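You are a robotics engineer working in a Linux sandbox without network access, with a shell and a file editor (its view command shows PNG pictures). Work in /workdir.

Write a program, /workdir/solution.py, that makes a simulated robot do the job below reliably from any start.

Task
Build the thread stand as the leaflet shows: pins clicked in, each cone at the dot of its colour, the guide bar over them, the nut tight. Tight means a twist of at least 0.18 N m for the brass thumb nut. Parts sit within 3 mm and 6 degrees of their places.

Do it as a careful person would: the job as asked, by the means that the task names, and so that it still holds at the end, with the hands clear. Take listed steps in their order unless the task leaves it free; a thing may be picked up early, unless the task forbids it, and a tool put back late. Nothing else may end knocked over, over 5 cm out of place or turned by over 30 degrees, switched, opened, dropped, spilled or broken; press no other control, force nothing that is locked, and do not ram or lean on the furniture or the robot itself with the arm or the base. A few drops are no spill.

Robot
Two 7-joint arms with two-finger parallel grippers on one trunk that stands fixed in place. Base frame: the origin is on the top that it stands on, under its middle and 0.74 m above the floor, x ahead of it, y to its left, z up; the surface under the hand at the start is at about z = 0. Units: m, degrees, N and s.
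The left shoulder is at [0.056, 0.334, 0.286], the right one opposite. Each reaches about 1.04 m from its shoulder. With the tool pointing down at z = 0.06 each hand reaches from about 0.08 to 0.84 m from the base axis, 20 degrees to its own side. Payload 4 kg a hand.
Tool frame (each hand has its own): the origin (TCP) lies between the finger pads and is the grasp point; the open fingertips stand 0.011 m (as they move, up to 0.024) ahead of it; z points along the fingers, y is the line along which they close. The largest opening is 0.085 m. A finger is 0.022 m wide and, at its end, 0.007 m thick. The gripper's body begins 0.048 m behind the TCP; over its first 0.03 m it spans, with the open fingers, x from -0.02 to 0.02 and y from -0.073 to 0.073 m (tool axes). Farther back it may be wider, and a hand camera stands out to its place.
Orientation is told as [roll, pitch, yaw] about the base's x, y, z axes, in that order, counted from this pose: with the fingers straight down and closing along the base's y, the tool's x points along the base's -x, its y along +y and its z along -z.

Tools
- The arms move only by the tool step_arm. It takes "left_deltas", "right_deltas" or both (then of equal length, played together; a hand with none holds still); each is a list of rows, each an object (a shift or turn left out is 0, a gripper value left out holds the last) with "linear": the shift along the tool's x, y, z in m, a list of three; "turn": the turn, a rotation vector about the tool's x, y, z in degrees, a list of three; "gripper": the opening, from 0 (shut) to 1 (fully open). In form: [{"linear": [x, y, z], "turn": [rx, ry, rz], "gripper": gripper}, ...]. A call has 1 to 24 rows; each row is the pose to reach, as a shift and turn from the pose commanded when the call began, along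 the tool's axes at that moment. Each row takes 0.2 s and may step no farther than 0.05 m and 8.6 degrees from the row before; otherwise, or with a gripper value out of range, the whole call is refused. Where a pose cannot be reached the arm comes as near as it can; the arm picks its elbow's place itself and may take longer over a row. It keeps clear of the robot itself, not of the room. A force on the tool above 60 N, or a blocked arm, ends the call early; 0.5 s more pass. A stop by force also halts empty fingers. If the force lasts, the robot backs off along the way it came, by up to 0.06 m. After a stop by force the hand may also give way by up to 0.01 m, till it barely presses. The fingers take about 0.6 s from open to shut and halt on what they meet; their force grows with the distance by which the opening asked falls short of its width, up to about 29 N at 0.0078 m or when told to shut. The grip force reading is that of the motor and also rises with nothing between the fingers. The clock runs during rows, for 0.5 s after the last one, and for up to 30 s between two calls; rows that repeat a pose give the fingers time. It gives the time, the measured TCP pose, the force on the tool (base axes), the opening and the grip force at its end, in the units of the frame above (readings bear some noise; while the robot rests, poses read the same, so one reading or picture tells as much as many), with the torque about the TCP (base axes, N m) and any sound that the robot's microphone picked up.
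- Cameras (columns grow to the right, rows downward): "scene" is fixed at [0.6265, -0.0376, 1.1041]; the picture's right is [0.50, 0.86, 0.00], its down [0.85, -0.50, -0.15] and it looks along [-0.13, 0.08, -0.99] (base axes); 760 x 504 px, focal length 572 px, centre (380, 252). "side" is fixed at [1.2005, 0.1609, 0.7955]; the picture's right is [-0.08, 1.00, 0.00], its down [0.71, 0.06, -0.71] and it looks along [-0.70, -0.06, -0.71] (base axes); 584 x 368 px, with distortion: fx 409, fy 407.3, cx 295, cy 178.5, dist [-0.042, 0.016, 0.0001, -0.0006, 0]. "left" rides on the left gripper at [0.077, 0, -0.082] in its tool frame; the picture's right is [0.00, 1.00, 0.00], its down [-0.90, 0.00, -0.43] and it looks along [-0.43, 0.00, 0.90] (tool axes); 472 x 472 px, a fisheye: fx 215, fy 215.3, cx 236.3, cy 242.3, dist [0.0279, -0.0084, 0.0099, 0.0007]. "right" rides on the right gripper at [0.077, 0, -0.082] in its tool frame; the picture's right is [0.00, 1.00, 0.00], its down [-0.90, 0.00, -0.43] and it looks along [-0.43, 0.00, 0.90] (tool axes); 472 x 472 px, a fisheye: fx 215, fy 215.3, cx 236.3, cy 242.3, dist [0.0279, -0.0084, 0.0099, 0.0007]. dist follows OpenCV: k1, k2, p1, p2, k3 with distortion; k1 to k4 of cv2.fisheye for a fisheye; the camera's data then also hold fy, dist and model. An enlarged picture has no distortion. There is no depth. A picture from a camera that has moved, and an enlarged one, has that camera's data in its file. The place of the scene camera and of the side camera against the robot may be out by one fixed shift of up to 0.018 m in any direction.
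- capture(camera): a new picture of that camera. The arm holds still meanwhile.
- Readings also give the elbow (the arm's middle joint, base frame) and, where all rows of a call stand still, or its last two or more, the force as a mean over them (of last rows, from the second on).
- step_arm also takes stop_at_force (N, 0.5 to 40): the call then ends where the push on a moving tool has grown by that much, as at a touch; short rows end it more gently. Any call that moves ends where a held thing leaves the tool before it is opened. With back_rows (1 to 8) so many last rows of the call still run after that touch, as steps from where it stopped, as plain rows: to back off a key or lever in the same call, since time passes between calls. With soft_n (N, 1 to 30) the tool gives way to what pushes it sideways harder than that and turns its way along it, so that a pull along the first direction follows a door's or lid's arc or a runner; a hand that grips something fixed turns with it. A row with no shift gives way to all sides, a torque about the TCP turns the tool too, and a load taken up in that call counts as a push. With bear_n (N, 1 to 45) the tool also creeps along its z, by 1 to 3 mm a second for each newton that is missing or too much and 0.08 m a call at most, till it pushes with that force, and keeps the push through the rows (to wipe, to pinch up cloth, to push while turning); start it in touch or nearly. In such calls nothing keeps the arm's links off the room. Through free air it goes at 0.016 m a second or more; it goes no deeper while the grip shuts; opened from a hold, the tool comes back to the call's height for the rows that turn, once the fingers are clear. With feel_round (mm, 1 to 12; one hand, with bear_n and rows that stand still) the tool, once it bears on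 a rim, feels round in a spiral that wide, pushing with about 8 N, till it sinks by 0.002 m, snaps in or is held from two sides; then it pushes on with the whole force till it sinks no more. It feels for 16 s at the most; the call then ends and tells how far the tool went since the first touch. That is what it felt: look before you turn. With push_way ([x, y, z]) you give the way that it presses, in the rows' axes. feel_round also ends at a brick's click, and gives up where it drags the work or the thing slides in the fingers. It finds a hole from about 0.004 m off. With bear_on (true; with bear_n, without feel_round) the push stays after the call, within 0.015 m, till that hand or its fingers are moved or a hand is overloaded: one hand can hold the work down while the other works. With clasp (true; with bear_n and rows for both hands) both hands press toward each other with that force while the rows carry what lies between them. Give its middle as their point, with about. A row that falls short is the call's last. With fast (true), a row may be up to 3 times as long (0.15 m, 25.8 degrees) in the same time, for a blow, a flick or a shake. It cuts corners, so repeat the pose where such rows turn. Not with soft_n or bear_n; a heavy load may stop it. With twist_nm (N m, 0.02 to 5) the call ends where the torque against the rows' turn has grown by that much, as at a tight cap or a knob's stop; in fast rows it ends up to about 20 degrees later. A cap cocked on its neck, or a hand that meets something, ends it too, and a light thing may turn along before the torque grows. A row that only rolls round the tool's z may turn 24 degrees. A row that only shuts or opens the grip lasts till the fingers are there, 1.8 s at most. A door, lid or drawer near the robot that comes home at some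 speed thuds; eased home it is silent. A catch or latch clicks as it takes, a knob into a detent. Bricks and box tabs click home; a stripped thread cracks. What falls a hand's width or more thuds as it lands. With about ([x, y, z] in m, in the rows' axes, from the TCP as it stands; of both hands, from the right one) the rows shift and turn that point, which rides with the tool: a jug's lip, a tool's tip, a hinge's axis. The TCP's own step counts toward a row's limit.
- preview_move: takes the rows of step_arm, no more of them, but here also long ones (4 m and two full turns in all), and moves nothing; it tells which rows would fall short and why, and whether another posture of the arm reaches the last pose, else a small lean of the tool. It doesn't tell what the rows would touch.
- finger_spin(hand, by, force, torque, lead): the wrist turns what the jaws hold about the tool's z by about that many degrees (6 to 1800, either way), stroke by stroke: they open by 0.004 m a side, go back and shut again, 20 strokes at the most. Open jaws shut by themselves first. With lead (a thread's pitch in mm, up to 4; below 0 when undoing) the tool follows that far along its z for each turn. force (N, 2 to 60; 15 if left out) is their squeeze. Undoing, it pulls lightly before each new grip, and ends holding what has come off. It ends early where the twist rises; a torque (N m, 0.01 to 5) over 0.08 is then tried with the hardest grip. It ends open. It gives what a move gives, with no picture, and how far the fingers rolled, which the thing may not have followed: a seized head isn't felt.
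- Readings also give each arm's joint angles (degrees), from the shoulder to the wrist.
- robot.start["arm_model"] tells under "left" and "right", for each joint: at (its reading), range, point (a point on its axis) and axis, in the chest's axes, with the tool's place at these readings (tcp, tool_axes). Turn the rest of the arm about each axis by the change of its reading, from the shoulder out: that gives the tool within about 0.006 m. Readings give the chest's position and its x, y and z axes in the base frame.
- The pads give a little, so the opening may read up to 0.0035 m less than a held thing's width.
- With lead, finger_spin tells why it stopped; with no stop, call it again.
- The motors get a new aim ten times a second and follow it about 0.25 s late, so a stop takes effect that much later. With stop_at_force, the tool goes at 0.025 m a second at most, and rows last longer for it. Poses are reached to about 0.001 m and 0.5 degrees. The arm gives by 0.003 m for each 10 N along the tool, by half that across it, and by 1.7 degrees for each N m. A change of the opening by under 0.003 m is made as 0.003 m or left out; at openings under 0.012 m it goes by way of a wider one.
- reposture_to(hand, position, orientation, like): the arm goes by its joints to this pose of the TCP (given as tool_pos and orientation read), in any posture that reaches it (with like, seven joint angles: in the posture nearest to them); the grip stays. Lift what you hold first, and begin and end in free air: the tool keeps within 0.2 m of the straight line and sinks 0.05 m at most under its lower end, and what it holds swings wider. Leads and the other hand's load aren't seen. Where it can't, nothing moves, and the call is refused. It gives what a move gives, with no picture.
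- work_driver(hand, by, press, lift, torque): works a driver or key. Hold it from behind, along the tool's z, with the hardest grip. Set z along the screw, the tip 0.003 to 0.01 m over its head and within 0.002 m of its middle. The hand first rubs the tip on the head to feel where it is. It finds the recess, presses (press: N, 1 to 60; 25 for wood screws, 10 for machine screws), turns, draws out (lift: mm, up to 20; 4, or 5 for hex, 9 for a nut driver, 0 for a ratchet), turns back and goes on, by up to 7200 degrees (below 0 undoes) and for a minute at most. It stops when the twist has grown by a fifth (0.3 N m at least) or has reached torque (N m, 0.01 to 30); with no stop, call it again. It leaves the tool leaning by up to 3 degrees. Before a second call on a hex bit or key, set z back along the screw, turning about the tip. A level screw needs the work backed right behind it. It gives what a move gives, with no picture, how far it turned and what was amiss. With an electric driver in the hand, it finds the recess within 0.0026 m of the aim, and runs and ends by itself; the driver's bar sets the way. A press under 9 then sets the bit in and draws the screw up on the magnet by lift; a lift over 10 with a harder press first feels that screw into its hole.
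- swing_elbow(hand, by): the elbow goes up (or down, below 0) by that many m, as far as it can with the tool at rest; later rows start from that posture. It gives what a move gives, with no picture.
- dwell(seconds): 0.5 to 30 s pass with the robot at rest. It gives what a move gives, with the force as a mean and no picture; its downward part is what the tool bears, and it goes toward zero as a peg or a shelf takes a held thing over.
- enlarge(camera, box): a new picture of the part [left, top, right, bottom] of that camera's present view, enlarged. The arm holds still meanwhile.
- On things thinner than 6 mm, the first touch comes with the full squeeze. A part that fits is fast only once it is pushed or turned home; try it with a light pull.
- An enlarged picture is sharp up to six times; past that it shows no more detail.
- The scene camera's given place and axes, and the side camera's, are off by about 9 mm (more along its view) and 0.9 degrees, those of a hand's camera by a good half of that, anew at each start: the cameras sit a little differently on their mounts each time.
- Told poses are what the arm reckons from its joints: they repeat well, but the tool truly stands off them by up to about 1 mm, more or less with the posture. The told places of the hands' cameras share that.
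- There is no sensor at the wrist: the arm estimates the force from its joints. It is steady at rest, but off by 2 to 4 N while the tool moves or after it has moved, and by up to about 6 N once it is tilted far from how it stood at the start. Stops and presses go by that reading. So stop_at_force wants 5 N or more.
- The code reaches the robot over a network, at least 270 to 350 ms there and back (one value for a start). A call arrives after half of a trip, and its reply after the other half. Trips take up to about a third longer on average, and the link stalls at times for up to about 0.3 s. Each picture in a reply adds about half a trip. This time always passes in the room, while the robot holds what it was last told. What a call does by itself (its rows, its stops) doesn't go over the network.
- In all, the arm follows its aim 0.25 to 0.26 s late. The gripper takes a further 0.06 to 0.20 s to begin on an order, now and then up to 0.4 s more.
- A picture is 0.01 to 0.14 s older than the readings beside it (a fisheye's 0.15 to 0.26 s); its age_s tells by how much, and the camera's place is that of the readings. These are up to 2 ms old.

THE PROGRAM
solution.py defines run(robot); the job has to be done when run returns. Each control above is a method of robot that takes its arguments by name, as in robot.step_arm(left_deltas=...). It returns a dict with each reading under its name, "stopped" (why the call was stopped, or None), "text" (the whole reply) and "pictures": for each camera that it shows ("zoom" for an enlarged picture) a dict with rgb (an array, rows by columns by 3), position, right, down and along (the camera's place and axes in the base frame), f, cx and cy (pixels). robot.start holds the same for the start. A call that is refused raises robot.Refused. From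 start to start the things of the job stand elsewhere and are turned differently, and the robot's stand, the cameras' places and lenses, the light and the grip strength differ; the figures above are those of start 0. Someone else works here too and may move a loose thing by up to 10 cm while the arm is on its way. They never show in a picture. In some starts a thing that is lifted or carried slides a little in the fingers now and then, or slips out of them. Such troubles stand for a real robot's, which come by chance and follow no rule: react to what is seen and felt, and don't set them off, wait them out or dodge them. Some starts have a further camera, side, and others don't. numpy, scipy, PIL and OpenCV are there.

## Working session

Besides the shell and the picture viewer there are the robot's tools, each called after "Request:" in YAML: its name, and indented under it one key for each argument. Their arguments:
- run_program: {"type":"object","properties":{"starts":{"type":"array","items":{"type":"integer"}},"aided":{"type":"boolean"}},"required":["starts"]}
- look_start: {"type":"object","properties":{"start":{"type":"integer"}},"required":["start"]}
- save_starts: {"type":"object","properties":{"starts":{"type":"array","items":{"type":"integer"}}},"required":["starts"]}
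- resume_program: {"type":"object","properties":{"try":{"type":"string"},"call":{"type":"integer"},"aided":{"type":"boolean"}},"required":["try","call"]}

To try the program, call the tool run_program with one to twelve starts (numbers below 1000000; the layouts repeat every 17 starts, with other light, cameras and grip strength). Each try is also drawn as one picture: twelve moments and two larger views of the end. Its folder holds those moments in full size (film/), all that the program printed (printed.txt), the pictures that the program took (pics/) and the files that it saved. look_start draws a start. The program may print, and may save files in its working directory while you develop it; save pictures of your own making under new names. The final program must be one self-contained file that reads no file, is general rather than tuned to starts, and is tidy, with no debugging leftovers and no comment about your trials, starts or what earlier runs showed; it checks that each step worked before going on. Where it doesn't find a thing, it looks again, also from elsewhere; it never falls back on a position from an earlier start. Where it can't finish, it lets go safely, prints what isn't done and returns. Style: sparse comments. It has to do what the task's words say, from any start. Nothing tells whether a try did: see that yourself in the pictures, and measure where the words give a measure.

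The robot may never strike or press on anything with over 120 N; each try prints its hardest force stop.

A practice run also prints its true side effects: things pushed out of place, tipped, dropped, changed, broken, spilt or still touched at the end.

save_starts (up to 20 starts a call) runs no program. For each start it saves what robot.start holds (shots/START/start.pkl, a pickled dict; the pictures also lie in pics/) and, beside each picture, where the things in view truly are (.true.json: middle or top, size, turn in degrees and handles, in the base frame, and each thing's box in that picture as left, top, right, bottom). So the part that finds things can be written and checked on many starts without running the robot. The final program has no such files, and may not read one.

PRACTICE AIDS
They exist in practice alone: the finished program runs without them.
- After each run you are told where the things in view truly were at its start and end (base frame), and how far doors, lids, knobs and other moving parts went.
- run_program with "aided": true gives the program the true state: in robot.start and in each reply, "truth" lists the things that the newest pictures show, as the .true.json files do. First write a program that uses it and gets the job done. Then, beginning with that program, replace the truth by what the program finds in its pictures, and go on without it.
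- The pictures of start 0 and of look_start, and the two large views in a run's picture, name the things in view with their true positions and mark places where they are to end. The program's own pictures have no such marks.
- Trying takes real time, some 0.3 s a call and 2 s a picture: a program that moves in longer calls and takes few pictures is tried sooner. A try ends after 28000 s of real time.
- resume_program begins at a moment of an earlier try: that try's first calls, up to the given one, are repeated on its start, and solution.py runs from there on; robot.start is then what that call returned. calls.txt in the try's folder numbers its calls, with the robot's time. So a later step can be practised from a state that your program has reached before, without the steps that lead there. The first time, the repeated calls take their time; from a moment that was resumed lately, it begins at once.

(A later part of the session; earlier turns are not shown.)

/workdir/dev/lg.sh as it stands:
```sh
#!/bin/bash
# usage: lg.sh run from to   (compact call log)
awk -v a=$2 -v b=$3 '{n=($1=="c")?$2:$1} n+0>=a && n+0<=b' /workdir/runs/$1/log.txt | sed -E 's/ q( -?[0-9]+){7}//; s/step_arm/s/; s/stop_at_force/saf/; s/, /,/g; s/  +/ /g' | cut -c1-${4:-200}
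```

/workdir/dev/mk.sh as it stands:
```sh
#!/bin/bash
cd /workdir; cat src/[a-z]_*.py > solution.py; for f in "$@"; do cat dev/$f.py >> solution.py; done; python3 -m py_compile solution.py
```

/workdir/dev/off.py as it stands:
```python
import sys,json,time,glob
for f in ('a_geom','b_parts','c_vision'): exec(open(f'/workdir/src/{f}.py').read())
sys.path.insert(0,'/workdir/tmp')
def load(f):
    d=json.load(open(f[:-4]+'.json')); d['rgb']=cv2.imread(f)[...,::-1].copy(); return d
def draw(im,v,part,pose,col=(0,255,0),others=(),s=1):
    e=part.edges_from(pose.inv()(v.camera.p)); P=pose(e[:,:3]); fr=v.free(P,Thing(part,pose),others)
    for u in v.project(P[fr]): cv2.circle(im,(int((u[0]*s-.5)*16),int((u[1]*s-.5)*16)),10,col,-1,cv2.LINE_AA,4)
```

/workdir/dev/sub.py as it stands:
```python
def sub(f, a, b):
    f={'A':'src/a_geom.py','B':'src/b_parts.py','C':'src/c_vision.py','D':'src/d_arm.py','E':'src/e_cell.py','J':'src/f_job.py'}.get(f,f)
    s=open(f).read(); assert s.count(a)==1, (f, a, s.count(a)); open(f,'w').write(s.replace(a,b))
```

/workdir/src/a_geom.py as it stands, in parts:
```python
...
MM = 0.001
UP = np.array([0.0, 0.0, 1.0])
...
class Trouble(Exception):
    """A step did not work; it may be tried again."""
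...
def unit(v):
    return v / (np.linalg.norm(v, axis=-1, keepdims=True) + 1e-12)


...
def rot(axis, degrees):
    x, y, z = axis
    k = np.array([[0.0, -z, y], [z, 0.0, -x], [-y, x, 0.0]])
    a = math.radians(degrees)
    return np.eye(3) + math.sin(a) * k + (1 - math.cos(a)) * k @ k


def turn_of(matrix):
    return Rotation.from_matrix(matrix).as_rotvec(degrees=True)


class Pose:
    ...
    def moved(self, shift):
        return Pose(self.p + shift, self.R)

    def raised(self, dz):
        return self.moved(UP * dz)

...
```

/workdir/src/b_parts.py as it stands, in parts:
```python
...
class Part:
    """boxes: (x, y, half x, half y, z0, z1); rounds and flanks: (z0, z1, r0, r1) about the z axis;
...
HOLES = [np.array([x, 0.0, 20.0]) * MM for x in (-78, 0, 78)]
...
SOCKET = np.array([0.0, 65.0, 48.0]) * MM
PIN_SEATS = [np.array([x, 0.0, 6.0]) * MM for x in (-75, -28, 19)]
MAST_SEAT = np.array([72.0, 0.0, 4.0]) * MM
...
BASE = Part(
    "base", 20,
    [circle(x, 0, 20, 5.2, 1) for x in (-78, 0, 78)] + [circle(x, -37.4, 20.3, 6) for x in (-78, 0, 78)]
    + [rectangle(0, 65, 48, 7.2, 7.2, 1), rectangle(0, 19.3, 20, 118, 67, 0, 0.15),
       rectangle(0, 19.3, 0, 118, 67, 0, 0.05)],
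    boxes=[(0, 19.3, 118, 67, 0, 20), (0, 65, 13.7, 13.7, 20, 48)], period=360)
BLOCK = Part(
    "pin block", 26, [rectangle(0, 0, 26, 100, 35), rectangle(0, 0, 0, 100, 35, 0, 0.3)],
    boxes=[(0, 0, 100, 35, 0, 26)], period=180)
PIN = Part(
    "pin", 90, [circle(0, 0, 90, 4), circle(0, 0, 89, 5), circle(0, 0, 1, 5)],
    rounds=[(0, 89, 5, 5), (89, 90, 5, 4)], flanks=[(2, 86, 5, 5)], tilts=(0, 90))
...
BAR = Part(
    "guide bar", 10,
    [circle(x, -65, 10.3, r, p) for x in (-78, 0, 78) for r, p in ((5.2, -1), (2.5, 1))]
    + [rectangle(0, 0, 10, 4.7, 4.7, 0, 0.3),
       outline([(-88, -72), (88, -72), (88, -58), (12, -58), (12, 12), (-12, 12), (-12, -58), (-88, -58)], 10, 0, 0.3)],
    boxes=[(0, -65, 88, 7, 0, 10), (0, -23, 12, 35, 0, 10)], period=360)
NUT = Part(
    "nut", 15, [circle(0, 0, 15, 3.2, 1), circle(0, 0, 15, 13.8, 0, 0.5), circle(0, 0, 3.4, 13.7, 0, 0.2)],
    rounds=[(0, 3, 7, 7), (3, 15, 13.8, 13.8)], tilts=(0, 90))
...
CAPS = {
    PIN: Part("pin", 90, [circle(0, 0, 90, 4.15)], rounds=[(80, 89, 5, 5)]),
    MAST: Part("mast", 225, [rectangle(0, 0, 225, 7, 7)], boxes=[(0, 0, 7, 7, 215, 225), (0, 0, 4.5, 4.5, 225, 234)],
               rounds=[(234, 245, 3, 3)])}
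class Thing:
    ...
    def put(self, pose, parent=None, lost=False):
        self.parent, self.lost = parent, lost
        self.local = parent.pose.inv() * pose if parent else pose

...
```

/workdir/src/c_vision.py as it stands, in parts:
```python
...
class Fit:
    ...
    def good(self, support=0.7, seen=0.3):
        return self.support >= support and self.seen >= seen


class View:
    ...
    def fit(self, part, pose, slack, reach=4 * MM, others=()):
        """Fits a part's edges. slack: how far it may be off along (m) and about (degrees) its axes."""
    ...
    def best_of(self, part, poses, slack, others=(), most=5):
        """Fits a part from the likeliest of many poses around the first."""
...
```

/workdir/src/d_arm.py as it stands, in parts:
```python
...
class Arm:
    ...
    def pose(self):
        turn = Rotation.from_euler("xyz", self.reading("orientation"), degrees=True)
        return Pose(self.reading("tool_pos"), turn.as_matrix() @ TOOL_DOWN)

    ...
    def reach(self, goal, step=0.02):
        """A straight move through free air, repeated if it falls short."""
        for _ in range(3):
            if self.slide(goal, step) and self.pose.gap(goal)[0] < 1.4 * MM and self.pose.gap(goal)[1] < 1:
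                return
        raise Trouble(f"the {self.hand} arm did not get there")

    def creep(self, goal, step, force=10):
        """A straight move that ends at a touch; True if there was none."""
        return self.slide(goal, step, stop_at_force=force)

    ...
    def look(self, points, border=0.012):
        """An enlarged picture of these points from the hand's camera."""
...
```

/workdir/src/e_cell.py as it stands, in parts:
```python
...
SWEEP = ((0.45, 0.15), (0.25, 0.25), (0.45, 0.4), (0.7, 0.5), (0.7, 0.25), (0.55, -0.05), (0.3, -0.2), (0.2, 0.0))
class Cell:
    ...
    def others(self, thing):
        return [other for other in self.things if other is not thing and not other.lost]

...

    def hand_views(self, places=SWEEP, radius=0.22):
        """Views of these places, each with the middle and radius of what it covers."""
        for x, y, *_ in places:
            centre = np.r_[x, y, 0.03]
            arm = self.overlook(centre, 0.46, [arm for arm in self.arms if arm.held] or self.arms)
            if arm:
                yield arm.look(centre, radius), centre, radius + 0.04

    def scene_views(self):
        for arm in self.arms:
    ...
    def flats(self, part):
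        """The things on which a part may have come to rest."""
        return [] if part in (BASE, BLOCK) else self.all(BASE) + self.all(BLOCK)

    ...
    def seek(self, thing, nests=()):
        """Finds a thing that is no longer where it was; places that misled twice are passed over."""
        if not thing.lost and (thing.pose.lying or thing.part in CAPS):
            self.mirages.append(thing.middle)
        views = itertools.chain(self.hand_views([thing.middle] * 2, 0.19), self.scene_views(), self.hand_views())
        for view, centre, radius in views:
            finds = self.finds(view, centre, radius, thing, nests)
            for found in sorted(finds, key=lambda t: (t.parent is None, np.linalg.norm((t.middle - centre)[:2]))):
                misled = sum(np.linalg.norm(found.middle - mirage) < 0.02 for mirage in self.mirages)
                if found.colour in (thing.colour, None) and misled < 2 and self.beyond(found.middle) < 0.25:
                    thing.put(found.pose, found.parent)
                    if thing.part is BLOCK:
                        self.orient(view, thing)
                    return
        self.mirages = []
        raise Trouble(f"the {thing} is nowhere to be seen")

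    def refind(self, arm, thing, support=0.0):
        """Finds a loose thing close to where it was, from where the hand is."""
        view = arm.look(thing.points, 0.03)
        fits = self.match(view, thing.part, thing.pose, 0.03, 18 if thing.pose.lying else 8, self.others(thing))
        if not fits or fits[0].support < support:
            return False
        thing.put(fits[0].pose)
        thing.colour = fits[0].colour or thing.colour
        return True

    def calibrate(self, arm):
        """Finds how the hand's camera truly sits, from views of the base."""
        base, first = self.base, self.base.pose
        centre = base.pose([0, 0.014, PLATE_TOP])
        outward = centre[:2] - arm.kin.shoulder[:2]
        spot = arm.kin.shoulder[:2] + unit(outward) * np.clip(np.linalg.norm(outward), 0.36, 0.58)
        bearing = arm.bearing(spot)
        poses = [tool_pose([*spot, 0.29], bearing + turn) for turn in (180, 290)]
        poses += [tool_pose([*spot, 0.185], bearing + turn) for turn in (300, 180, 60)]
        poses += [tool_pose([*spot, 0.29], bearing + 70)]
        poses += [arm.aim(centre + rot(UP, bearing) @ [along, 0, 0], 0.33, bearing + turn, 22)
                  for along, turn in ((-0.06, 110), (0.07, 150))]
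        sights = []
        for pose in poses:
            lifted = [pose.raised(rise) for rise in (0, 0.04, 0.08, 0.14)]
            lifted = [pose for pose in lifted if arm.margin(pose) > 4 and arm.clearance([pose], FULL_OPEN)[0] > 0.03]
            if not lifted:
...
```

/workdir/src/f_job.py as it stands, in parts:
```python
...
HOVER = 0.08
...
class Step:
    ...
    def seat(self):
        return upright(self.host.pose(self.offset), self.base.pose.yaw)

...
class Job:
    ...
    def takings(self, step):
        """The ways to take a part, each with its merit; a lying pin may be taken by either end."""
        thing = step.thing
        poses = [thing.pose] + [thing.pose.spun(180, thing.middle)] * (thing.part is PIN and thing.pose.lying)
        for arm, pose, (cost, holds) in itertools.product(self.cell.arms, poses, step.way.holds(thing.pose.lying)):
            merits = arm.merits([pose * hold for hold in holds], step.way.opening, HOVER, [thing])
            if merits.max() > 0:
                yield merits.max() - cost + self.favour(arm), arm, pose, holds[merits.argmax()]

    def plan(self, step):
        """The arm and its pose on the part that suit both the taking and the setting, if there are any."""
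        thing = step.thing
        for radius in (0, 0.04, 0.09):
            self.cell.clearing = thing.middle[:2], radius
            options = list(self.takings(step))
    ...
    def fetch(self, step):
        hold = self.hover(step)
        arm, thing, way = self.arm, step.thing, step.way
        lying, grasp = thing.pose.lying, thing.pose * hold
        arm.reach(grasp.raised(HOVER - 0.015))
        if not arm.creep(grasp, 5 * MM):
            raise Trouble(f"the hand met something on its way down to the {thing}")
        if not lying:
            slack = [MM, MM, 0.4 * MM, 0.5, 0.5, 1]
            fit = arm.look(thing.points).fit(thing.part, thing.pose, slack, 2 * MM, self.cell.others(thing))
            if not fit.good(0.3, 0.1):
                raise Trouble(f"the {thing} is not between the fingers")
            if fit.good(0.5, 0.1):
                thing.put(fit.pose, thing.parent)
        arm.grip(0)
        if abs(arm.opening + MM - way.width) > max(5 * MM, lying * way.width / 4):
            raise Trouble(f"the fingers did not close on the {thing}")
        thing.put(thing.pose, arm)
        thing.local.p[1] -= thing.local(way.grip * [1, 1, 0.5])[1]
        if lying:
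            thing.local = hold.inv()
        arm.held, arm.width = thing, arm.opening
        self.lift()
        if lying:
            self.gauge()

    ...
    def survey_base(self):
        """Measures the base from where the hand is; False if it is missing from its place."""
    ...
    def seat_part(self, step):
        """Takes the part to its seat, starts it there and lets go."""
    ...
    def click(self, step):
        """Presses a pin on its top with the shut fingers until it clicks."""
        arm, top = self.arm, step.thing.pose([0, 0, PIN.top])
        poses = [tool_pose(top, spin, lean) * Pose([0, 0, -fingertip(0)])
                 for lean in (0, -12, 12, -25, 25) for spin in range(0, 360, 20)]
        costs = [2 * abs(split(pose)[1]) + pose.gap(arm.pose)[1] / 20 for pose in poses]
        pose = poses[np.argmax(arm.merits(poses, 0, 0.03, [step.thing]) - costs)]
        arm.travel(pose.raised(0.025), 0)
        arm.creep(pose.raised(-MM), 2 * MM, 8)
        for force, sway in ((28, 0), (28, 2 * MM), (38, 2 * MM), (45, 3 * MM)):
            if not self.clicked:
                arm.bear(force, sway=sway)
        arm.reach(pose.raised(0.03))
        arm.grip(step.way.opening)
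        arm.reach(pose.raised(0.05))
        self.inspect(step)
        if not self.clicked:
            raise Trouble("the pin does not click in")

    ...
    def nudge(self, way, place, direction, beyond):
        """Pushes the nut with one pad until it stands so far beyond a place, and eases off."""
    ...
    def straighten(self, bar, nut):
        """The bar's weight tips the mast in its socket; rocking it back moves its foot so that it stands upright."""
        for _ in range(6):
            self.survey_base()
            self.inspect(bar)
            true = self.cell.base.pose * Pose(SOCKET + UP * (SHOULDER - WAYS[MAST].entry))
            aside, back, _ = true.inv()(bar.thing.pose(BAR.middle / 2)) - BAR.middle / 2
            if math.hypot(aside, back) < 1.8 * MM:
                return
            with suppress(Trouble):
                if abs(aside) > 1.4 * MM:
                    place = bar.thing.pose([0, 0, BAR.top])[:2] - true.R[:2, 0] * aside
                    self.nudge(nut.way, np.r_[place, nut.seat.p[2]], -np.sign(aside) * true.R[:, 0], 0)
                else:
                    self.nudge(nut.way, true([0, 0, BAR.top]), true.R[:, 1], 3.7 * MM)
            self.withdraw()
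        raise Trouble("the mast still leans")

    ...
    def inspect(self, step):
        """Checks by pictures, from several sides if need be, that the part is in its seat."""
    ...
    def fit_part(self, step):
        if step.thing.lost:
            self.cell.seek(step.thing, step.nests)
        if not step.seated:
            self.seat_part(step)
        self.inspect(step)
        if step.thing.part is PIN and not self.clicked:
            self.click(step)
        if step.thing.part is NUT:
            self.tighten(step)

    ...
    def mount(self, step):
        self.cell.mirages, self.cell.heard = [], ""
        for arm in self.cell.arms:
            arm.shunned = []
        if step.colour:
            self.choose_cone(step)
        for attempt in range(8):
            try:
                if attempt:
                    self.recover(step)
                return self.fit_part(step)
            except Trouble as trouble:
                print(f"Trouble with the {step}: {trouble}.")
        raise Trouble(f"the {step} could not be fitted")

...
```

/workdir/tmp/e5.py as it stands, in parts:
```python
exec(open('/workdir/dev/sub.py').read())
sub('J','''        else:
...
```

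```bash
cd /workdir && dev/lg.sh 039_start76 64 122 150 | cut -c1-140
```

```text
64 158s fit_base fit base [0.08 0.3 0.07] [-0. -0. 0.01] sup 0.87 seen 0.9
 c 65 s l 12 [0.3452,0.078,0.1466] [0.1,-0.3,-117.1] F [0.1,0.7,-0.9] Tz -0.05 o 0.0 22 ['stopped in row 9 (left hand): the held thing left 
65 163s !! TROUBLE in bring the pin slipped out of the fingers
65 163s -> recover pin
 c 66 s l 2 [0.3453,0.0779,0.1466] [0.1,-0.3,-117.0] F [0.4,0.6,-0.8] Tz -0.06 o 0.032 0 
 c 67 s l 5 [0.3452,0.0785,0.2267] [0.2,-0.3,-117.0] F [-0.5,-1.9,-0.8] Tz -0.16 o 0.032 0 
67 167s -> seek pin 
 c 68 s l 24 [0.345,0.0911,0.3848] [0.0,22.1,88.6] F [-0.4,-1.0,0.4] Tz -0.22 o 0.0852 0 
69 173s finds best_of pin [-0.25 0. -0. ] [ 4.41 -0.1 -0. ] sup 0.65 seen 1.0
69 173s finds best_of pin [0. 0. 0.] [0. 0. 0.] sup 0.0 seen 0.0
69 173s spot pin [341.99 78.9 20. ] tilt 0 dz 0.2 sup 0.7 seen 1.0 
69 173s spot pin lying nothing
 c 70 s l 17 [0.3321,0.0753,0.3845] [0.2,21.9,-171.6] F [0.4,-1.1,-1.0] Tz -0.05 o 0.0852 0 
71 182s finds best_of pin [0.04 0.05 0.01] [1.27 2.52 0. ] sup 1.0 seen 1.0
71 182s finds best_of pin [0. 0. 0.] [0. 0. 0.] sup 0.0 seen 0.0
71 182s spot pin [342.16 79.12 20. ] tilt 0 dz -0.1 sup 0.7 seen 1.0 
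71 182s spot pin lying nothing
 c 72 s l 7 [0.3321,0.0756,0.4202] [0.1,0.2,-171.8] F [0.2,-1.2,-0.9] Tz -0.22 o 0.0852 0 
 c 73 reposture l 0 [0.2892,0.658,0.4398] [-0.1,0.2,-125.0] F [0.3,-0.7,-1.1] Tz 0.04 o 0.0852 0 
74 194s spot pin nothing
75 194s spot pin [342.44 80.67 20. ] tilt 0 dz 0.0 sup 0.9 seen 1.0 
76 194s spot pin nothing
77 194s spot pin [340.68 80.03 20. ] tilt 0 dz -0.1 sup 0.8 seen 1.0 
77 194s spot pin [ 19.73 306.29 0. ] tilt 0 dz -0.2 sup 0.65 seen 1.0 
78 194s spot pin nothing
79 194s spot pin [246.29 628.86 0. ] tilt 0 dz -0.1 sup 0.75 seen 1.0 
79 194s spot pin [474.34 580.48 0. ] tilt 0 dz -0.0 sup 0.75 seen 1.0 
79 194s spot pin [250.91 619.53 0. ] tilt 0 dz -0.0 sup 0.75 seen 1.0 
79 194s spot pin [517.52 617.94 0. ] tilt 0 dz 0.1 sup 0.7 seen 1.0 
80 194s spot pin nothing
 c 81 s l 21 [0.4468,0.1617,0.387] [0.3,22.2,105.3] F [-0.4,-0.3,-0.3] Tz -0.13 o 0.0852 0 
 c 82 s l 1 [0.4464,0.1629,0.3848] [-0.3,22.2,105.1] F [-0.2,-0.8,0.6] Tz -0.01 o 0.0852 0 
83 209s finds best_of pin [ 0.01 0.01 -0.01] [ 0.28 -3.46 -0. ] sup 0.55 seen 1.0
83 209s finds best_of pin [0. 0. 0.] [0. 0. 0.] sup 0.0 seen 0.0
83 209s spot pin [341.62 79.91 20. ] tilt 0 dz -0.0 sup 0.65 seen 1.0 
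83 209s spot pin [301.04 294.17 0. ] tilt 0 dz -0.0 sup 0.65 seen 1.0 
83 209s spot pin [321.49 336.89 0. ] tilt 0 dz -0.1 sup 0.65 seen 1.0 
83 209s spot pin lying nothing
 c 84 s l 9 [0.2454,0.2623,0.3851] [-0.2,21.9,106.9] F [0.4,-2.3,0.0] Tz -0.13 o 0.0852 0 
85 215s finds best_of pin [ 0.01 0.11 -0.04] [0.31 2.2 0. ] sup 0.3 seen 1.0
85 215s finds best_of pin [0. 0. 0.] [0. 0. 0.] sup 0.0 seen 0.0
85 215s spot pin [342.25 79.8 20. ] tilt 0 dz 0.1 sup 1.0 seen 1.0 
85 215s spot pin [406.13 421.99 5. ] tilt 90 dz 0.0 sup 0.72 seen 0.84 
85 215s spot pin [152.37 515.46 5. ] tilt 90 dz -0.0 sup 0.7 seen 0.84 
85 215s spot pin [368.99 392.43 5. ] tilt 90 dz -0.0 sup 0.69 seen 1.0 
85 215s spot pin [266.98 305.33 5. ] tilt 90 dz -0.0 sup 0.64 seen 1.0 
 c 86 s l 9 [0.4397,0.4086,0.3847] [-0.1,22.1,140.4] F [-0.6,-1.6,-0.6] Tz 0.0 o 0.0852 0 
87 222s finds best_of pin [0. 0. 0.] [0. 0. 0.] sup 0.0 seen 0.0
87 222s finds best_of pin [0. 0. 0.] [0. 0. 0.] sup 0.0 seen 0.0
87 222s spot pin [517.17 611.85 0. ] tilt 0 dz -0.1 sup 0.75 seen 1.0 
87 222s spot pin [470.18 573.49 0. ] tilt 0 dz 0.0 sup 0.65 seen 1.0 
87 222s spot pin [380.51 620.46 0. ] tilt 0 dz -0.1 sup 0.65 seen 1.0 
87 222s spot pin [320.42 352.53 5. ] tilt 90 dz -0.0 sup 0.71 seen 1.0 
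 c 88 s l 11 [0.6874,0.4967,0.3846] [-0.3,21.9,-165.1] F [0.0,-0.7,-1.0] Tz 0.08 o 0.0852 0 
89 229s finds best_of pin [0. 0. 0.] [0. 0. 0.] sup 0.0 seen 0.0
89 229s finds best_of pin [0. 0. 0.] [0. 0. 0.] sup 0.0 seen 0.0
89 229s spot pin [497.24 602.3 0. ] tilt 0 dz 0.0 sup 0.9 seen 1.0 
89 229s spot pin [453.02 562.16 0. ] tilt 0 dz -0.0 sup 0.65 seen 1.0 
89 229s spot pin lying nothing
 c 90 s l 13 [0.6931,0.2613,0.3847] [-0.3,21.9,122.9] F [-0.3,-1.4,-1.0] Tz 0.06 o 0.0852 0 
91 236s finds best_of pin [0. 0. 0.] [0. 0. 0.] sup 0.0 seen 0.0
91 236s finds best_of pin [0. 0. 0.] [0. 0. 0.] sup 0.0 seen 0.0
91 236s spot pin nothing
91 236s spot pin lying nothing
 c 92 s l 11 [0.5495,-0.0369,0.386] [0.1,22.1,92.1] F [-0.6,0.2,-0.2] Tz -0.14 o 0.0852 0 
93 243s finds best_of pin [0. 0. 0.] [0. 0. 0.] sup 0.0 seen 0.0
93 243s finds best_of pin [0. 0. 0.] [0. 0. 0.] sup 0.0 seen 0.0
93 243s spot pin nothing
93 243s spot pin lying nothing
 c 94 s l 10 [0.3051,-0.1879,0.3852] [0.3,22.0,64.5] F [-0.4,-0.8,-0.2] Tz -0.1 o 0.0852 0 
 c 95 swing_elb l 0 {'by': 0.3} [0.3054,-0.1876,0.3852] [0.2,22.1,64.5] F [-1.0,-0.8,-0.6] Tz -0.16 o 0.0852 0 ['left hand out of reach,appr
 c 96 s l 1 [0.3059,-0.1887,0.385] [-0.2,21.7,64.4] F [-0.2,-0.5,-0.8] Tz -0.07 o 0.0852 0 
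97 252s finds best_of pin [0. 0. 0.] [0. 0. 0.] sup 0.0 seen 0.0
97 252s finds best_of pin [-0.09 -0.08 -0.02] [ 0.74 -0.55 -0. ] sup 0.4 seen 1.0
97 252s spot pin nothing
97 252s spot pin lying nothing
 c 98 s l 9 [0.2061,0.0119,0.3845] [-0.2,22.1,63.0] F [-0.6,-2.1,-0.9] Tz -0.25 o 0.0852 0 
99 258s finds best_of pin [0.01 0.04 0.02] [ 3.76 -1.29 -0. ] sup 1.0 seen 1.0
99 258s finds best_of pin [-0.08 0.05 -0.04] [ 2.83 2.31 -0. ] sup 0.55 seen 1.0
99 258s spot pin [342.36 80.28 20. ] tilt 0 dz 0.2 sup 0.85 seen 1.0 
99 258s spot pin lying nothing
99 258s at pin [349.64 89.62 6.9 ] -45 tilt 0
100 258s seen_in_seat best_of pin [-0.01 -0.02 -0. ] [ 3.65 -1.03 -0. ] sup 0.64 seen 0.7
100 258s -> click pin
 c 101 s l 10 [0.3481,0.0828,0.1451] [0.0,0.0,60.1] F [0.1,-1.4,0.1] Tz -0.03 o 0.0 20 
 c 102 s l 13 {'saf': 8} [0.3489,0.0828,0.134] [-0.3,0.0,60.0] F [1.0,-1.6,-0.1] Tz -0.11 o 0.0 20 ['stopped in row 9 (left hand): FORCE']
 c 103 s l 5 {'bear_n': 28} [0.3518,0.0802,0.1337] [-0.9,0.4,60.0] F [1.2,-0.4,28.1] Tz -0.16 o 0.0 21 
 c 104 s l 21 {'bear_n': 28} [0.3517,0.0797,0.1337] [-0.9,0.4,60.0] F [0.2,-0.6,28.3] Tz -0.02 o 0.0 20 
 c 105 s l 21 {'bear_n': 38} [0.3533,0.0784,0.1336] [-1.3,0.5,60.0] F [1.0,-1.1,37.9] Tz -0.14 o 0.0 21 
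 c 106 s l 21 {'bear_n': 45} [0.3552,0.0768,0.1332] [-1.8,0.6,60.0] F [2.3,-2.6,44.8] Tz -0.12 o 0.0 21 
 c 107 s l 2 [0.3415,0.0887,0.1338] [1.2,-0.2,60.0] F [-0.1,-0.3,12.7] Tz -0.04 o 0.0 20 
 c 108 s l 1 [0.3475,0.0846,0.145] [0.8,-0.3,60.0] F [0.2,-0.2,-0.5] Tz -0.13 o 0.0 20 
 c 109 s l 1 [0.3485,0.0843,0.1509] [-0.1,-0.2,59.9] F [0.2,0.0,-0.4] Tz -0.34 o 0.0 20 
 c 110 s l 2 [0.3485,0.0843,0.1509] [-0.1,-0.2,59.9] F [0.1,0.0,-0.3] Tz -0.34 o 0.032 0 
 c 111 s l 1 [0.3479,0.0835,0.1712] [-0.2,-0.1,59.9] F [0.2,0.9,-1.7] Tz -0.03 o 0.032 0 
112 290s seen_in_seat best_of pin [-0. -0. -0.] [ 1.67 2.92 -0. ] sup 0.21 seen 0.7
112 290s UNSEEN
 c 113 s l 21 [0.3223,0.0801,0.2321] [0.2,22.0,-170.5] F [-1.0,-0.4,-1.6] Tz -0.14 o 0.0852 0 
114 296s fit_base fit base [-0.32 -0.52 -0.26] [-0. -0. 0.04] sup 0.85 seen 0.8
115 296s seen_in_seat best_of pin [ 0. 0. -0.] [-0.01 1.92 0. ] sup 0.53 seen 0.64
115 296s UNSEEN
 c 116 s l 24 [0.3678,0.1002,0.2315] [-0.3,22.1,39.4] F [0.0,-1.2,-0.3] Tz -0.11 o 0.0852 0 
117 303s fit_base fit base [ 0.45 0.53 -0.06] [0. 0. 0.01] sup 0.85 seen 0.76
118 303s seen_in_seat best_of pin [0.01 0. 0. ] [ 2.47 -1.76 0. ] sup 0.58 seen 0.64
118 303s !! TROUBLE in click the pin does not click in
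118 303s -> recover pin
 c 119 s l 2 [0.3678,0.1002,0.2315] [-0.3,22.1,39.5] F [0.0,-1.2,-0.3] Tz -0.11 o 0.0852 0 
 c 120 s l 4 [0.3677,0.1009,0.3117] [-0.4,22.0,39.4] F [-0.5,-1.2,-1.3] Tz -0.07 o 0.0852 0 
121 308s seen_in_seat best_of pin [-0.02 -0.02 -0. ] [ 2.12 -2.11 0. ] sup 0.64 seen 0.64
121 308s -> click pin
 c 122 s l 8 [0.3457,0.0864,0.1455] [0.0,0.1,20.0] F [0.9,-0.8,0.4] Tz -0.09 o 0.0 23 
```

```bash
cd /workdir && ls runs/039_start76/v0{69,71,85,99}* runs/039_start76/v1{00,12,15}* runs/039_start72/v07[469]* runs/039_start72/v090*; cat dev/mont.py; python3 dev/mont.py tmp/m.jpg 4 380 runs/039_start76/v071_finds* runs/039_start76/v100* runs/039_start76/v112* runs/039_start76/v115* runs/039_start72/v074_spot* runs/039_start72/v076* runs/039_start72/v079* runs/039_start72/v090*
```

```text
runs/039_start72/v074_finds_bes_pin.jpg
runs/039_start72/v074_spot_pin.jpg
runs/039_start72/v076_refind_pin.jpg
runs/039_start72/v079_fetch_fit_pin.jpg
runs/039_start72/v090_fetch_fit_pin.jpg
runs/039_start76/v069_finds_bes_pin.jpg
runs/039_start76/v069_spot_pin.jpg
runs/039_start76/v071_finds_bes_pin.jpg
runs/039_start76/v071_spot_pin.jpg
runs/039_start76/v085_finds_bes_pin.jpg
runs/039_start76/v085_spot_pin.jpg
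runs/039_start76/v085_spot_pinL.jpg
runs/039_start76/v099_finds_bes_pin.jpg
runs/039_start76/v099_spot_pin.jpg
runs/039_start76/v100_seen_in_seat_bes_pin.jpg
runs/039_start76/v112_seen_in_seat_bes_pin.jpg
runs/039_start76/v115_seen_in_seat_bes_pin.jpg
import sys,cv2,numpy as np
# usage: mont.py out cols cell files...
out,cols,cell=sys.argv[1],int(sys.argv[2]),int(sys.argv[3]); fs=sys.argv[4:]
ims=[cv2.imread(f) for f in fs]
hh=max(int(round(cell*i.shape[0]/i.shape[1])) for i in ims)
rows=(len(ims)+cols-1)//cols
o=np.zeros((rows*hh,cols*cell,3),np.uint8)
for k,(im,f) in enumerate(zip(ims,fs)):
    h=int(round(cell*im.shape[0]/im.shape[1]))
    im=cv2.resize(im,(cell,h),interpolation=cv2.INTER_AREA if cell<im.shape[1] else cv2.INTER_CUBIC)
    lab=f.split('/')[-1][:-4]
    if 'start' in f: lab=f.split('start')[1].split('/')[0]+':'+lab
    cv2.putText(im,lab,(3,12),0,0.42,(0,0,0),3);cv2.putText(im,lab,(3,12),0,0.42,(0,255,255),1)
    o[k//cols*hh:k//cols*hh+h,k%cols*cell:k%cols*cell+cell]=im
cv2.imwrite(out,o)
```

View /workdir/tmp/m.jpg

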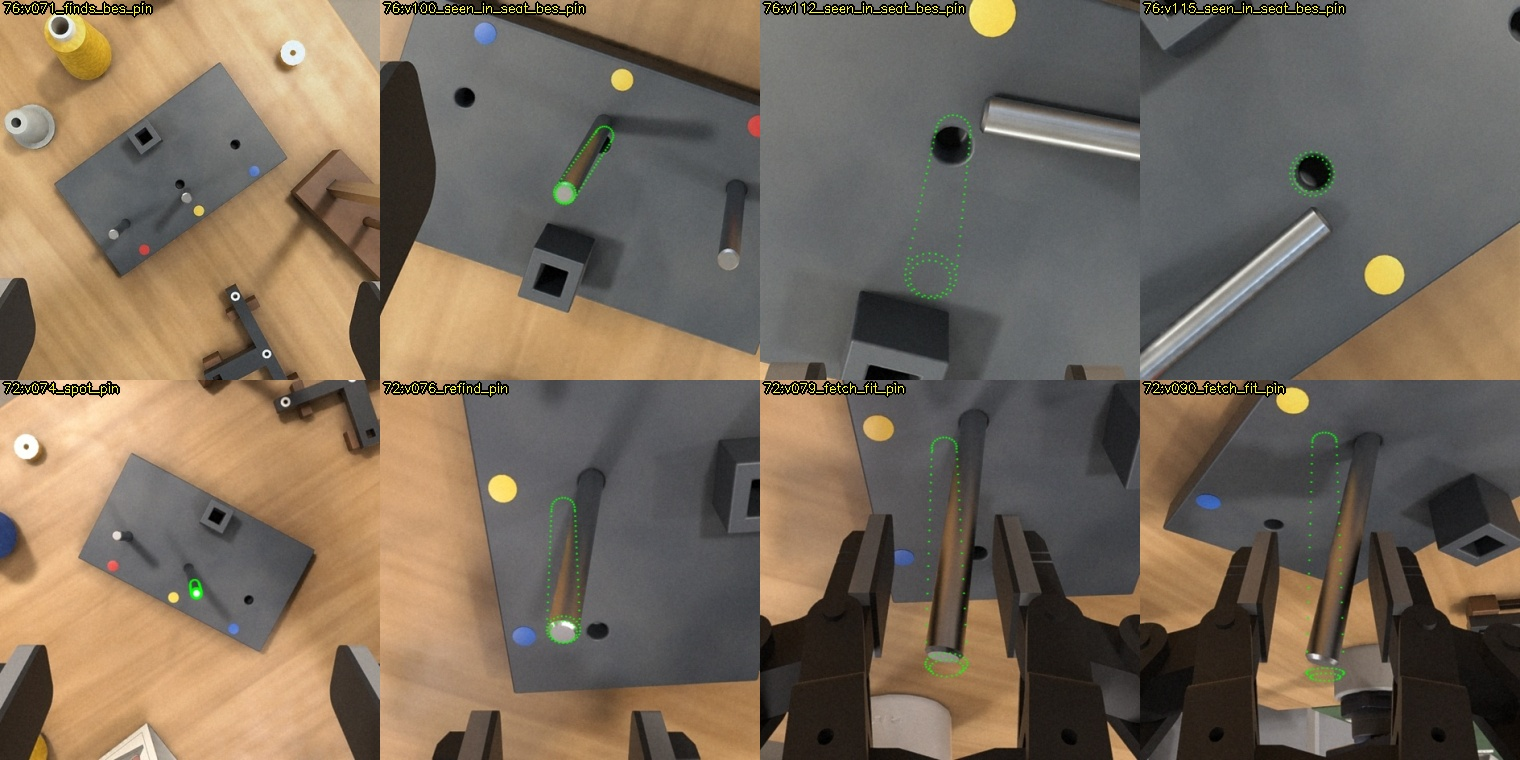

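```bash
cd /workdir && python3 - <<'EOF'
exec(open('dev/sub.py').read())
sub('E','''    def hand_views(self, places=SWEEP, radius=0.22):
''','''    def hand_views(self, places=SWEEP, radii=(0.22,)):
''')
sub('E','''            if arm:
                yield arm.look(centre, radius), centre, radius + 0.04
''','''            for radius in radii if arm else ():
                yield arm.look(centre, radius), centre, 1.2 * radius
''')
sub('E','''        views = itertools.chain(self.hand_views([thing.middle] * 2, 0.19), self.scene_views(), self.hand_views())
        for view, centre, radius in views:
''','''        nearby = self.hand_views([thing.middle] * 2, (0.08, 0.19) if thing.part in CAPS else (0.19,))
        for view, centre, radius in itertools.chain(nearby, self.scene_views(), self.hand_views()):
''')
sub('E','''        thing.colour = fits[0].colour or thing.colour
        return True
''','''        thing.colour = fits[0].colour or thing.colour
        if thing.part in CAPS and not thing.pose.lying:
            self.plumb(view, thing)
        return True

    def plumb(self, view, rod):
        """A standing rod is found by its cap; its flanks tell whether it stands free or sticks in a hole."""
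        part, cap = rod.part, rod.pose([0, 0, rod.part.top])
        sight = (view.camera.p - cap) / (view.camera.p - cap)[2]
        groups = [[rod.pose]]
        for mouth, depth in ((flat.pose(mouth), depth) for flat in self.flats(part) for mouth, depth in BORES[flat.part]):
            tops = [cap + sight * (mouth[2] + part.top - sink - cap[2]) for sink in np.arange(2 * MM, depth, MM)]
            poses = [Pose(top, tipping(top - mouth) @ rod.pose.R) * Pose(-UP * part.top) for top in tops]
            groups.append([pose for pose in poses if pose.tilt < 20])
        fits = [view.best_of(part, poses, [0.5 * MM] * 3 + [0.5] * 3, self.others(rod), 3) for poses in groups if poses]
        best = max(fits, key=lambda fit: fit.support)
        if best.good(0.5, 0.3):
            rod.put(best.pose)
''')
sub('A','''def turn_of(matrix):''','''def tipping(axis):
    """The turn that tips the plumb line onto an axis."""
    return rot(unit(np.cross(UP, axis)), math.degrees(math.acos(unit(axis)[2])))


def turn_of(matrix):''')
sub('B','''PIN = Part(
''','''BORES = {BASE: [(hole, 14 * MM) for hole in HOLES] + [(SOCKET, 28 * MM)],
         BLOCK: [([x, y, BLOCK.top], BLOCK.top - z) for x, y, z in (*PIN_SEATS, MAST_SEAT)]}
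PIN = Part(
''')
sub('J','''        arm.reach(grasp.raised(HOVER - 0.015))
''','''        arm.reach(grasp.moved((UP if lying else thing.pose.R[:, 2]) * (HOVER - 0.015)))
''')
sub('J','''        if step.thing.lost:
            self.cell.seek(step.thing, step.nests)
        if not step.seated:
            self.seat_part(step)
        self.inspect(step)
        if step.thing.part is PIN and not self.clicked:
            self.click(step)
        if step.thing.part is NUT:
''','''        thing = step.thing
        if thing.lost:
            self.cell.seek(thing, step.nests)
        if thing.part is PIN and step.seated and not self.clicked:
            thing.put(thing.pose)
        if not step.seated:
            self.seat_part(step)
        self.inspect(step)
        if thing.part is PIN and not self.clicked:
            self.click(step)
        if thing.part is NUT:
''')
sub('J','''        arm.creep(pose.raised(-MM), 2 * MM, 8)
        for force''','''        arm.creep(pose.raised(-9 * MM), 2 * MM, 8)
        if abs(arm.pose.p[2] - pose.p[2]) > 7 * MM:
            raise Trouble("the pin is not in its hole")
        for force''')
sub('J','''        for _ in range(6):
            self.survey_base()
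            self.inspect(bar)''','''        for attempt in range(8):
            self.survey_base()
            self.inspect(bar)''')
sub('J','''            if math.hypot(aside, back) < 1.8 * MM:
                return
            with suppress(Trouble):
                if abs(aside) > 1.4 * MM:
                    place = bar.thing.pose([0, 0, BAR.top])[:2] - true.R[:2, 0] * aside
                    self.nudge(nut.way, np.r_[place, nut.seat.p[2]], -np.sign(aside) * true.R[:, 0], 0)
                else:
                    self.nudge(nut.way, true([0, 0, BAR.top]), true.R[:, 1], 3.7 * MM)
''','''            if math.hypot(aside, back) < (1.7 + 0.12 * attempt) * MM:
                return
            extra = 0.3 * attempt * MM
            with suppress(Trouble):
                if abs(aside) > min(1.4 * MM, abs(back)):
                    place = bar.thing.pose([0, 0, BAR.top])[:2] - true.R[:2, 0] * aside
                    self.nudge(nut.way, np.r_[place, nut.seat.p[2]], -np.sign(aside) * true.R[:, 0], extra)
                else:
                    self.nudge(nut.way, true([0, 0, BAR.top]), true.R[:, 1], 3.7 * MM + extra)
''')
EOF
dev/mk.sh debug; awk 'length>120' src/*.py; sed -n '/^def run_views/,$p' dev/data.py; ls runs/039_start7[126]/state* | tr '\n' ' ' | sed 's/runs.039_start//g'
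```

```text
        for mouth, depth in ((flat.pose(mouth), depth) for flat in self.flats(part) for mouth, depth in BORES[flat.part]):
def run_views(run):
    """call number -> (picture file, correction)"""
    log=open(f'/workdir/runs/{run}/log.txt').read()
    cal=[(int(m[1]),np.r_[np.array(m[2].split(),float)*MM,np.radians(np.array(m[3].split(),float))]) for m in re.finditer(r'(\d+) \d+s +calibrated \[(.*?)\] \[(.*?)\]',log)]
    nums=[int(re.findall(r'\d+',l)[0]) for l in open(f'/workdir/runs/{run}/calls.txt') if 'enlarge' in l]
    pics=sorted(glob.glob(f'/workdir/runs/{run}/pics/*_zoom.png'))
    moves=[(int(m[1]),m[2],Pose(eval(m[3]),Rotation.from_euler('xyz',eval(m[4]),degrees=True).as_matrix()@TOOL_DOWN),float(m[5])) for m in re.finditer(r'  c (\d+) \S+ (.) .*?(\[[-\d., e]+\]) (\[[-\d., e]+\]) F .*? o (\S+)',log)]
    out={}
    for n,p in zip(nums,pics):
        if json.load(open(p[:-4]+'.json'))['position'][2]>0.9: out[n]=(p,np.zeros(6),'scene',None,0); continue
        _,h,tool,o=[m for m in moves if m[0]<n][-1]
        out[n]=(p,cal[min(len(cal)-1,h=='r')][1],h,tool,o)
    return log,out
def truth(start):
    return json.load(open(f'/workdir/shots/{start}/pics/000_scene.true.json'))['things']
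def mkview(entry):
    p,corr,c,tool,o=entry; balls=()
    if tool:
        balls=hand_balls(min(o,0.085)); balls=balls[balls[:,2]>-0.08]; balls[:,:3]=tool(balls[:,:3])
    v=View(load(p),corr,balls); v.tool=tool
    return v
71/state0028.pkl 71/state0054.pkl 71/state0079.pkl 71/state0107.pkl 71/state0130.pkl 71/state0150.pkl 71/state0172.pkl 71/state0191.pkl 71/state0210.pkl 71/state0232.pkl 71/state0258.pkl 71/state0280.pkl 72/state0027.pkl 72/state0053.pkl 72/state0069.pkl 72/state0079.pkl 72/state0090.pkl 72/state0098.pkl 72/state0132.pkl 72/state0168.pkl 72/state0202.pkl 72/state0231.pkl 72/state0251.pkl 72/state0272.pkl 72/state0295.pkl 72/state0316.pkl 72/state0339.pkl 72/state0362.pkl 72/state0384.pkl 76/state0027.pkl 76/state0051.pkl 76/state0065.pkl 76/state0118.pkl 76/state0138.pkl 76/state0161.pkl 76/state0181.pkl 76/state0215.pkl 76/state0247.pkl 76/state0253.pkl 76/state0281.pkl 76/state0303.pkl 76/state0321.pkl 76/state0350.pkl 76/state0371.pkl 76/state0392.pkl 76/state0414.pkl 76/state0429.pkl 76/state0452.pkl 76/state0474.pkl 
```

```bash
cd /workdir && dev/lg.sh 039_start76 405 424 140 | cut -c1-140; echo; dev/lg.sh 039_start79 205 218 230 | cut -c1-230; grep -h "^  c 21[0-3] " runs/039_start79/log.txt | grep -o "q .*" | cut -c1-100; echo; grep -v "^  c" runs/039_start77/log.txt | grep -B2 -A3 UNSEEN | cut -c1-130
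```

```text
405 873s fit_base fit base [-0.37 -0.03 0.13] [-0. -0. 0.02] sup 0.97 seen 0.5
 c 406 s l 2 [0.4046,0.0328,0.2076] [-0.2,-0.3,-85.3] F [0.0,-0.6,-0.8] Tz -0.1 o 0.044 28 
 c 407 s l 5 {'saf': 10} [0.4046,0.0338,0.1849] [-0.2,-0.2,-85.3] F [0.0,-0.1,-0.9] Tz 0.19 o 0.044 28 
 c 408 s l 2 {'saf': 9} [0.4045,0.0337,0.1798] [-0.2,-0.2,-85.3] F [0.2,-0.7,-0.3] Tz -0.02 o 0.044 28 
 c 409 s l 6 {'saf': 9} [0.4043,0.0337,0.1733] [-0.7,0.1,-85.3] F [-0.2,-1.2,-1.2] Tz -0.17 o 0.044 27 
 c 410 s l 18 {'saf': 10} [0.4046,0.0335,0.1097] [-0.6,0.1,-85.3] F [0.7,-0.2,0.9] Tz 0.02 o 0.0432 26 ['stopped in row 18 (left hand): FORC
 c 411 s l 2 {'saf': 10} [0.4046,0.0334,0.1096] [-0.5,0.0,-85.3] F [-1.0,1.1,8.4] Tz 0.03 o 0.0432 26 
 c 412 s l 3 {'bear_n': 10,'feel_round': 3} [0.4059,0.0361,0.1097] [-0.7,-0.6,-86.3] F [-3.1,-2.7,8.1] Tz -0.14 o 0.0432 25 ['the left tool 
 c 413 s l 2 {'saf': 10} [0.4062,0.0357,0.1096] [-0.5,-0.5,-85.5] F [-3.6,-2.4,15.5] Tz -0.18 o 0.0432 26 
 c 414 s l 3 {'bear_n': 10,'feel_round': 3} [0.4041,0.0371,0.1099] [-0.5,-0.7,-86.2] F [-1.7,-5.1,8.7] Tz -0.17 o 0.0432 26 ['the left tool 
414 923s !! TROUBLE in enter the blue cone jammed
414 923s -> recover blue cone
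 c 415 s l 5 [0.4053,0.0397,0.185] [-0.7,0.2,-85.2] F [0.7,-1.3,-1.1] Tz -0.06 o 0.0432 26 
 c 416 s l 1 [0.4034,0.0373,0.1896] [-0.4,-1.0,-86.3] F [0.7,-1.4,-1.3] Tz -0.3 o 0.0432 26 
 c 417 s l 24 [0.3887,0.0669,0.2175] [-0.6,0.0,115.0] F [1.4,-1.5,-1.2] Tz -0.21 o 0.0423 22 
 c 418 s l 1 [0.3887,0.0668,0.217] [-0.6,0.0,114.5] F [1.4,-1.3,-1.5] Tz -0.23 o 0.0423 23 
419 933s gauge fit cone [ 0.19 -0.14 -0.12] [0.22 0.05 0. ] sup 0.2 seen 0.8
419 933s gauge best_of cone [-0.76 2.02 -8.44] [1.83 0.74 0.02] sup 0.91 seen 0.84
419 933s SLID 9.616
420 933s fit_base fit base [0.24 0.14 0.07] [-0. 0. -0.01] sup 0.98 seen 0.45
 c 421 s l 2 [0.4034,0.0341,0.207] [-0.4,1.8,114.5] F [0.6,-0.7,-1.7] Tz -0.09 o 0.0423 22 
 c 422 s l 3 {'saf': 10} [0.4032,0.0344,0.1938] [-0.3,1.8,114.5] F [0.4,-0.6,-1.2] Tz 0.01 o 0.0423 23 
 c 423 s l 2 {'saf': 9} [0.4035,0.0343,0.189] [-0.4,1.9,114.5] F [0.5,-0.8,-0.5] Tz 0.02 o 0.0423 23 
 c 424 s l 6 {'saf': 9} [0.4033,0.0344,0.1814] [-0.4,1.8,114.5] F [0.2,-0.5,-1.8] Tz -0.02 o 0.0423 23 

 c 205 s r 6 {'saf': 9} [0.375,0.1263,0.1314] [-0.3,0.9,-38.1] F [-1.3,0.3,-0.4] Tz 0.17 o 0.036 28 
 c 206 s r 19 {'saf': 10} [0.3746,0.1269,0.0589] [-0.3,0.9,-38.1] F [-1.6,0.0,1.9] Tz 0.13 o 0.036 28 
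206 481s entered [-0.36 0.39 -0.61] 0.5 F [-1.6 0. 1.9]
207 481s fit_base fit base [-0.34 0.28 -0.4 ] [-0. 0. -0.06] sup 0.98 seen 0.33
 c 208 s r 2 [0.3746,0.1267,0.0577] [-0.3,0.9,-38.1] F [-2.4,1.3,-1.2] Tz 0.11 o 0.0576 0 
 c 209 s r 4 [0.3746,0.1268,0.138] [-0.3,0.9,-38.1] F [-0.5,1.2,-1.3] Tz 0.0 o 0.0576 0 
210 484s seen_in_seat best_of cone holder [-0.02 0.34 -0.57] [-0.31 -0.27 0. ] sup 0.93 seen 0.68
210 484s == mount cone holder
210 484s plan left [60. 0. 0.] hold [60. 0. 0.] [ 0. 0. 38.] [681.91 406.17 0. ]
 c 211 s r 10 [0.3723,0.1228,0.4198] [0.0,0.0,-38.1] F [-0.1,2.2,-2.7] Tz 0.06 o 0.0576 0 
212 488s !! TROUBLE in fetch reposture_to was refused: it found no way there; nothing moved
212 488s -> recover cone holder
 c 213 s r 2 [0.3725,0.123,0.4195] [0.0,0.0,-38.1] F [-0.1,2.2,-2.7] Tz 0.05 o 0.0576 0 
213 490s plan left [60. 0. 0.] hold [60. 0. 0.] [ 0. 0. 38.] [681.91 406.17 0. ]
 c 214 reposture r 0 [0.2888,-0.6582,0.4397] [-0.2,0.1,124.8] F [-1.9,2.2,-0.8] Tz 0.01 o 0.0576 0 
 c 215 s l 24 [0.6657,0.4163,0.1301] [0.0,-0.4,66.6] F [-1.3,-0.2,0.7] Tz -0.15 o 0.0583 0 
 c 216 s l 3 [0.6821,0.4053,0.1181] [0.3,0.1,60.0] F [-1.7,-1.2,-0.1] Tz -0.11 o 0.0583 0 
 c 217 swing_elb l 0 {'by': 0.3} [0.6818,0.4058,0.118] [0.2,0.1,60.1] F [0.3,-1.4,0.4] Tz -0.11 o 0.0583 0 ['left hand out of reach,approached as far as the arm can: row 1']
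 c 218 s l 1 [0.6816,0.4056,0.1176] [0.0,-0.3,60.1] F [1.2,-1.1,0.2] Tz 0.05 o 0.0583 0 
q 52 38 -10 32 6 110 84 
q 52 38 -10 32 6 110 84 

166 325s     fit_base fit base [ 0.17 -0.44 -0.04] [ 0.    0.   -0.05] sup 0.98 seen 0.41
169 328s     seen_in_seat best_of cone holder [-0.1   0.18 -2.12] [-0.44  0.02 -0.  ] sup 0.55 seen 0.55
169 328s   UNSEEN
174 340s     fit_base fit base [ 0.3   0.06 -0.26] [0.   0.   0.03] sup 0.95 seen 0.58
175 340s     seen_in_seat best_of cone holder [0.05 0.64 1.18] [-0.04 -0.04  0.  ] sup 0.92 seen 0.63
175 340s == mount red cone
```

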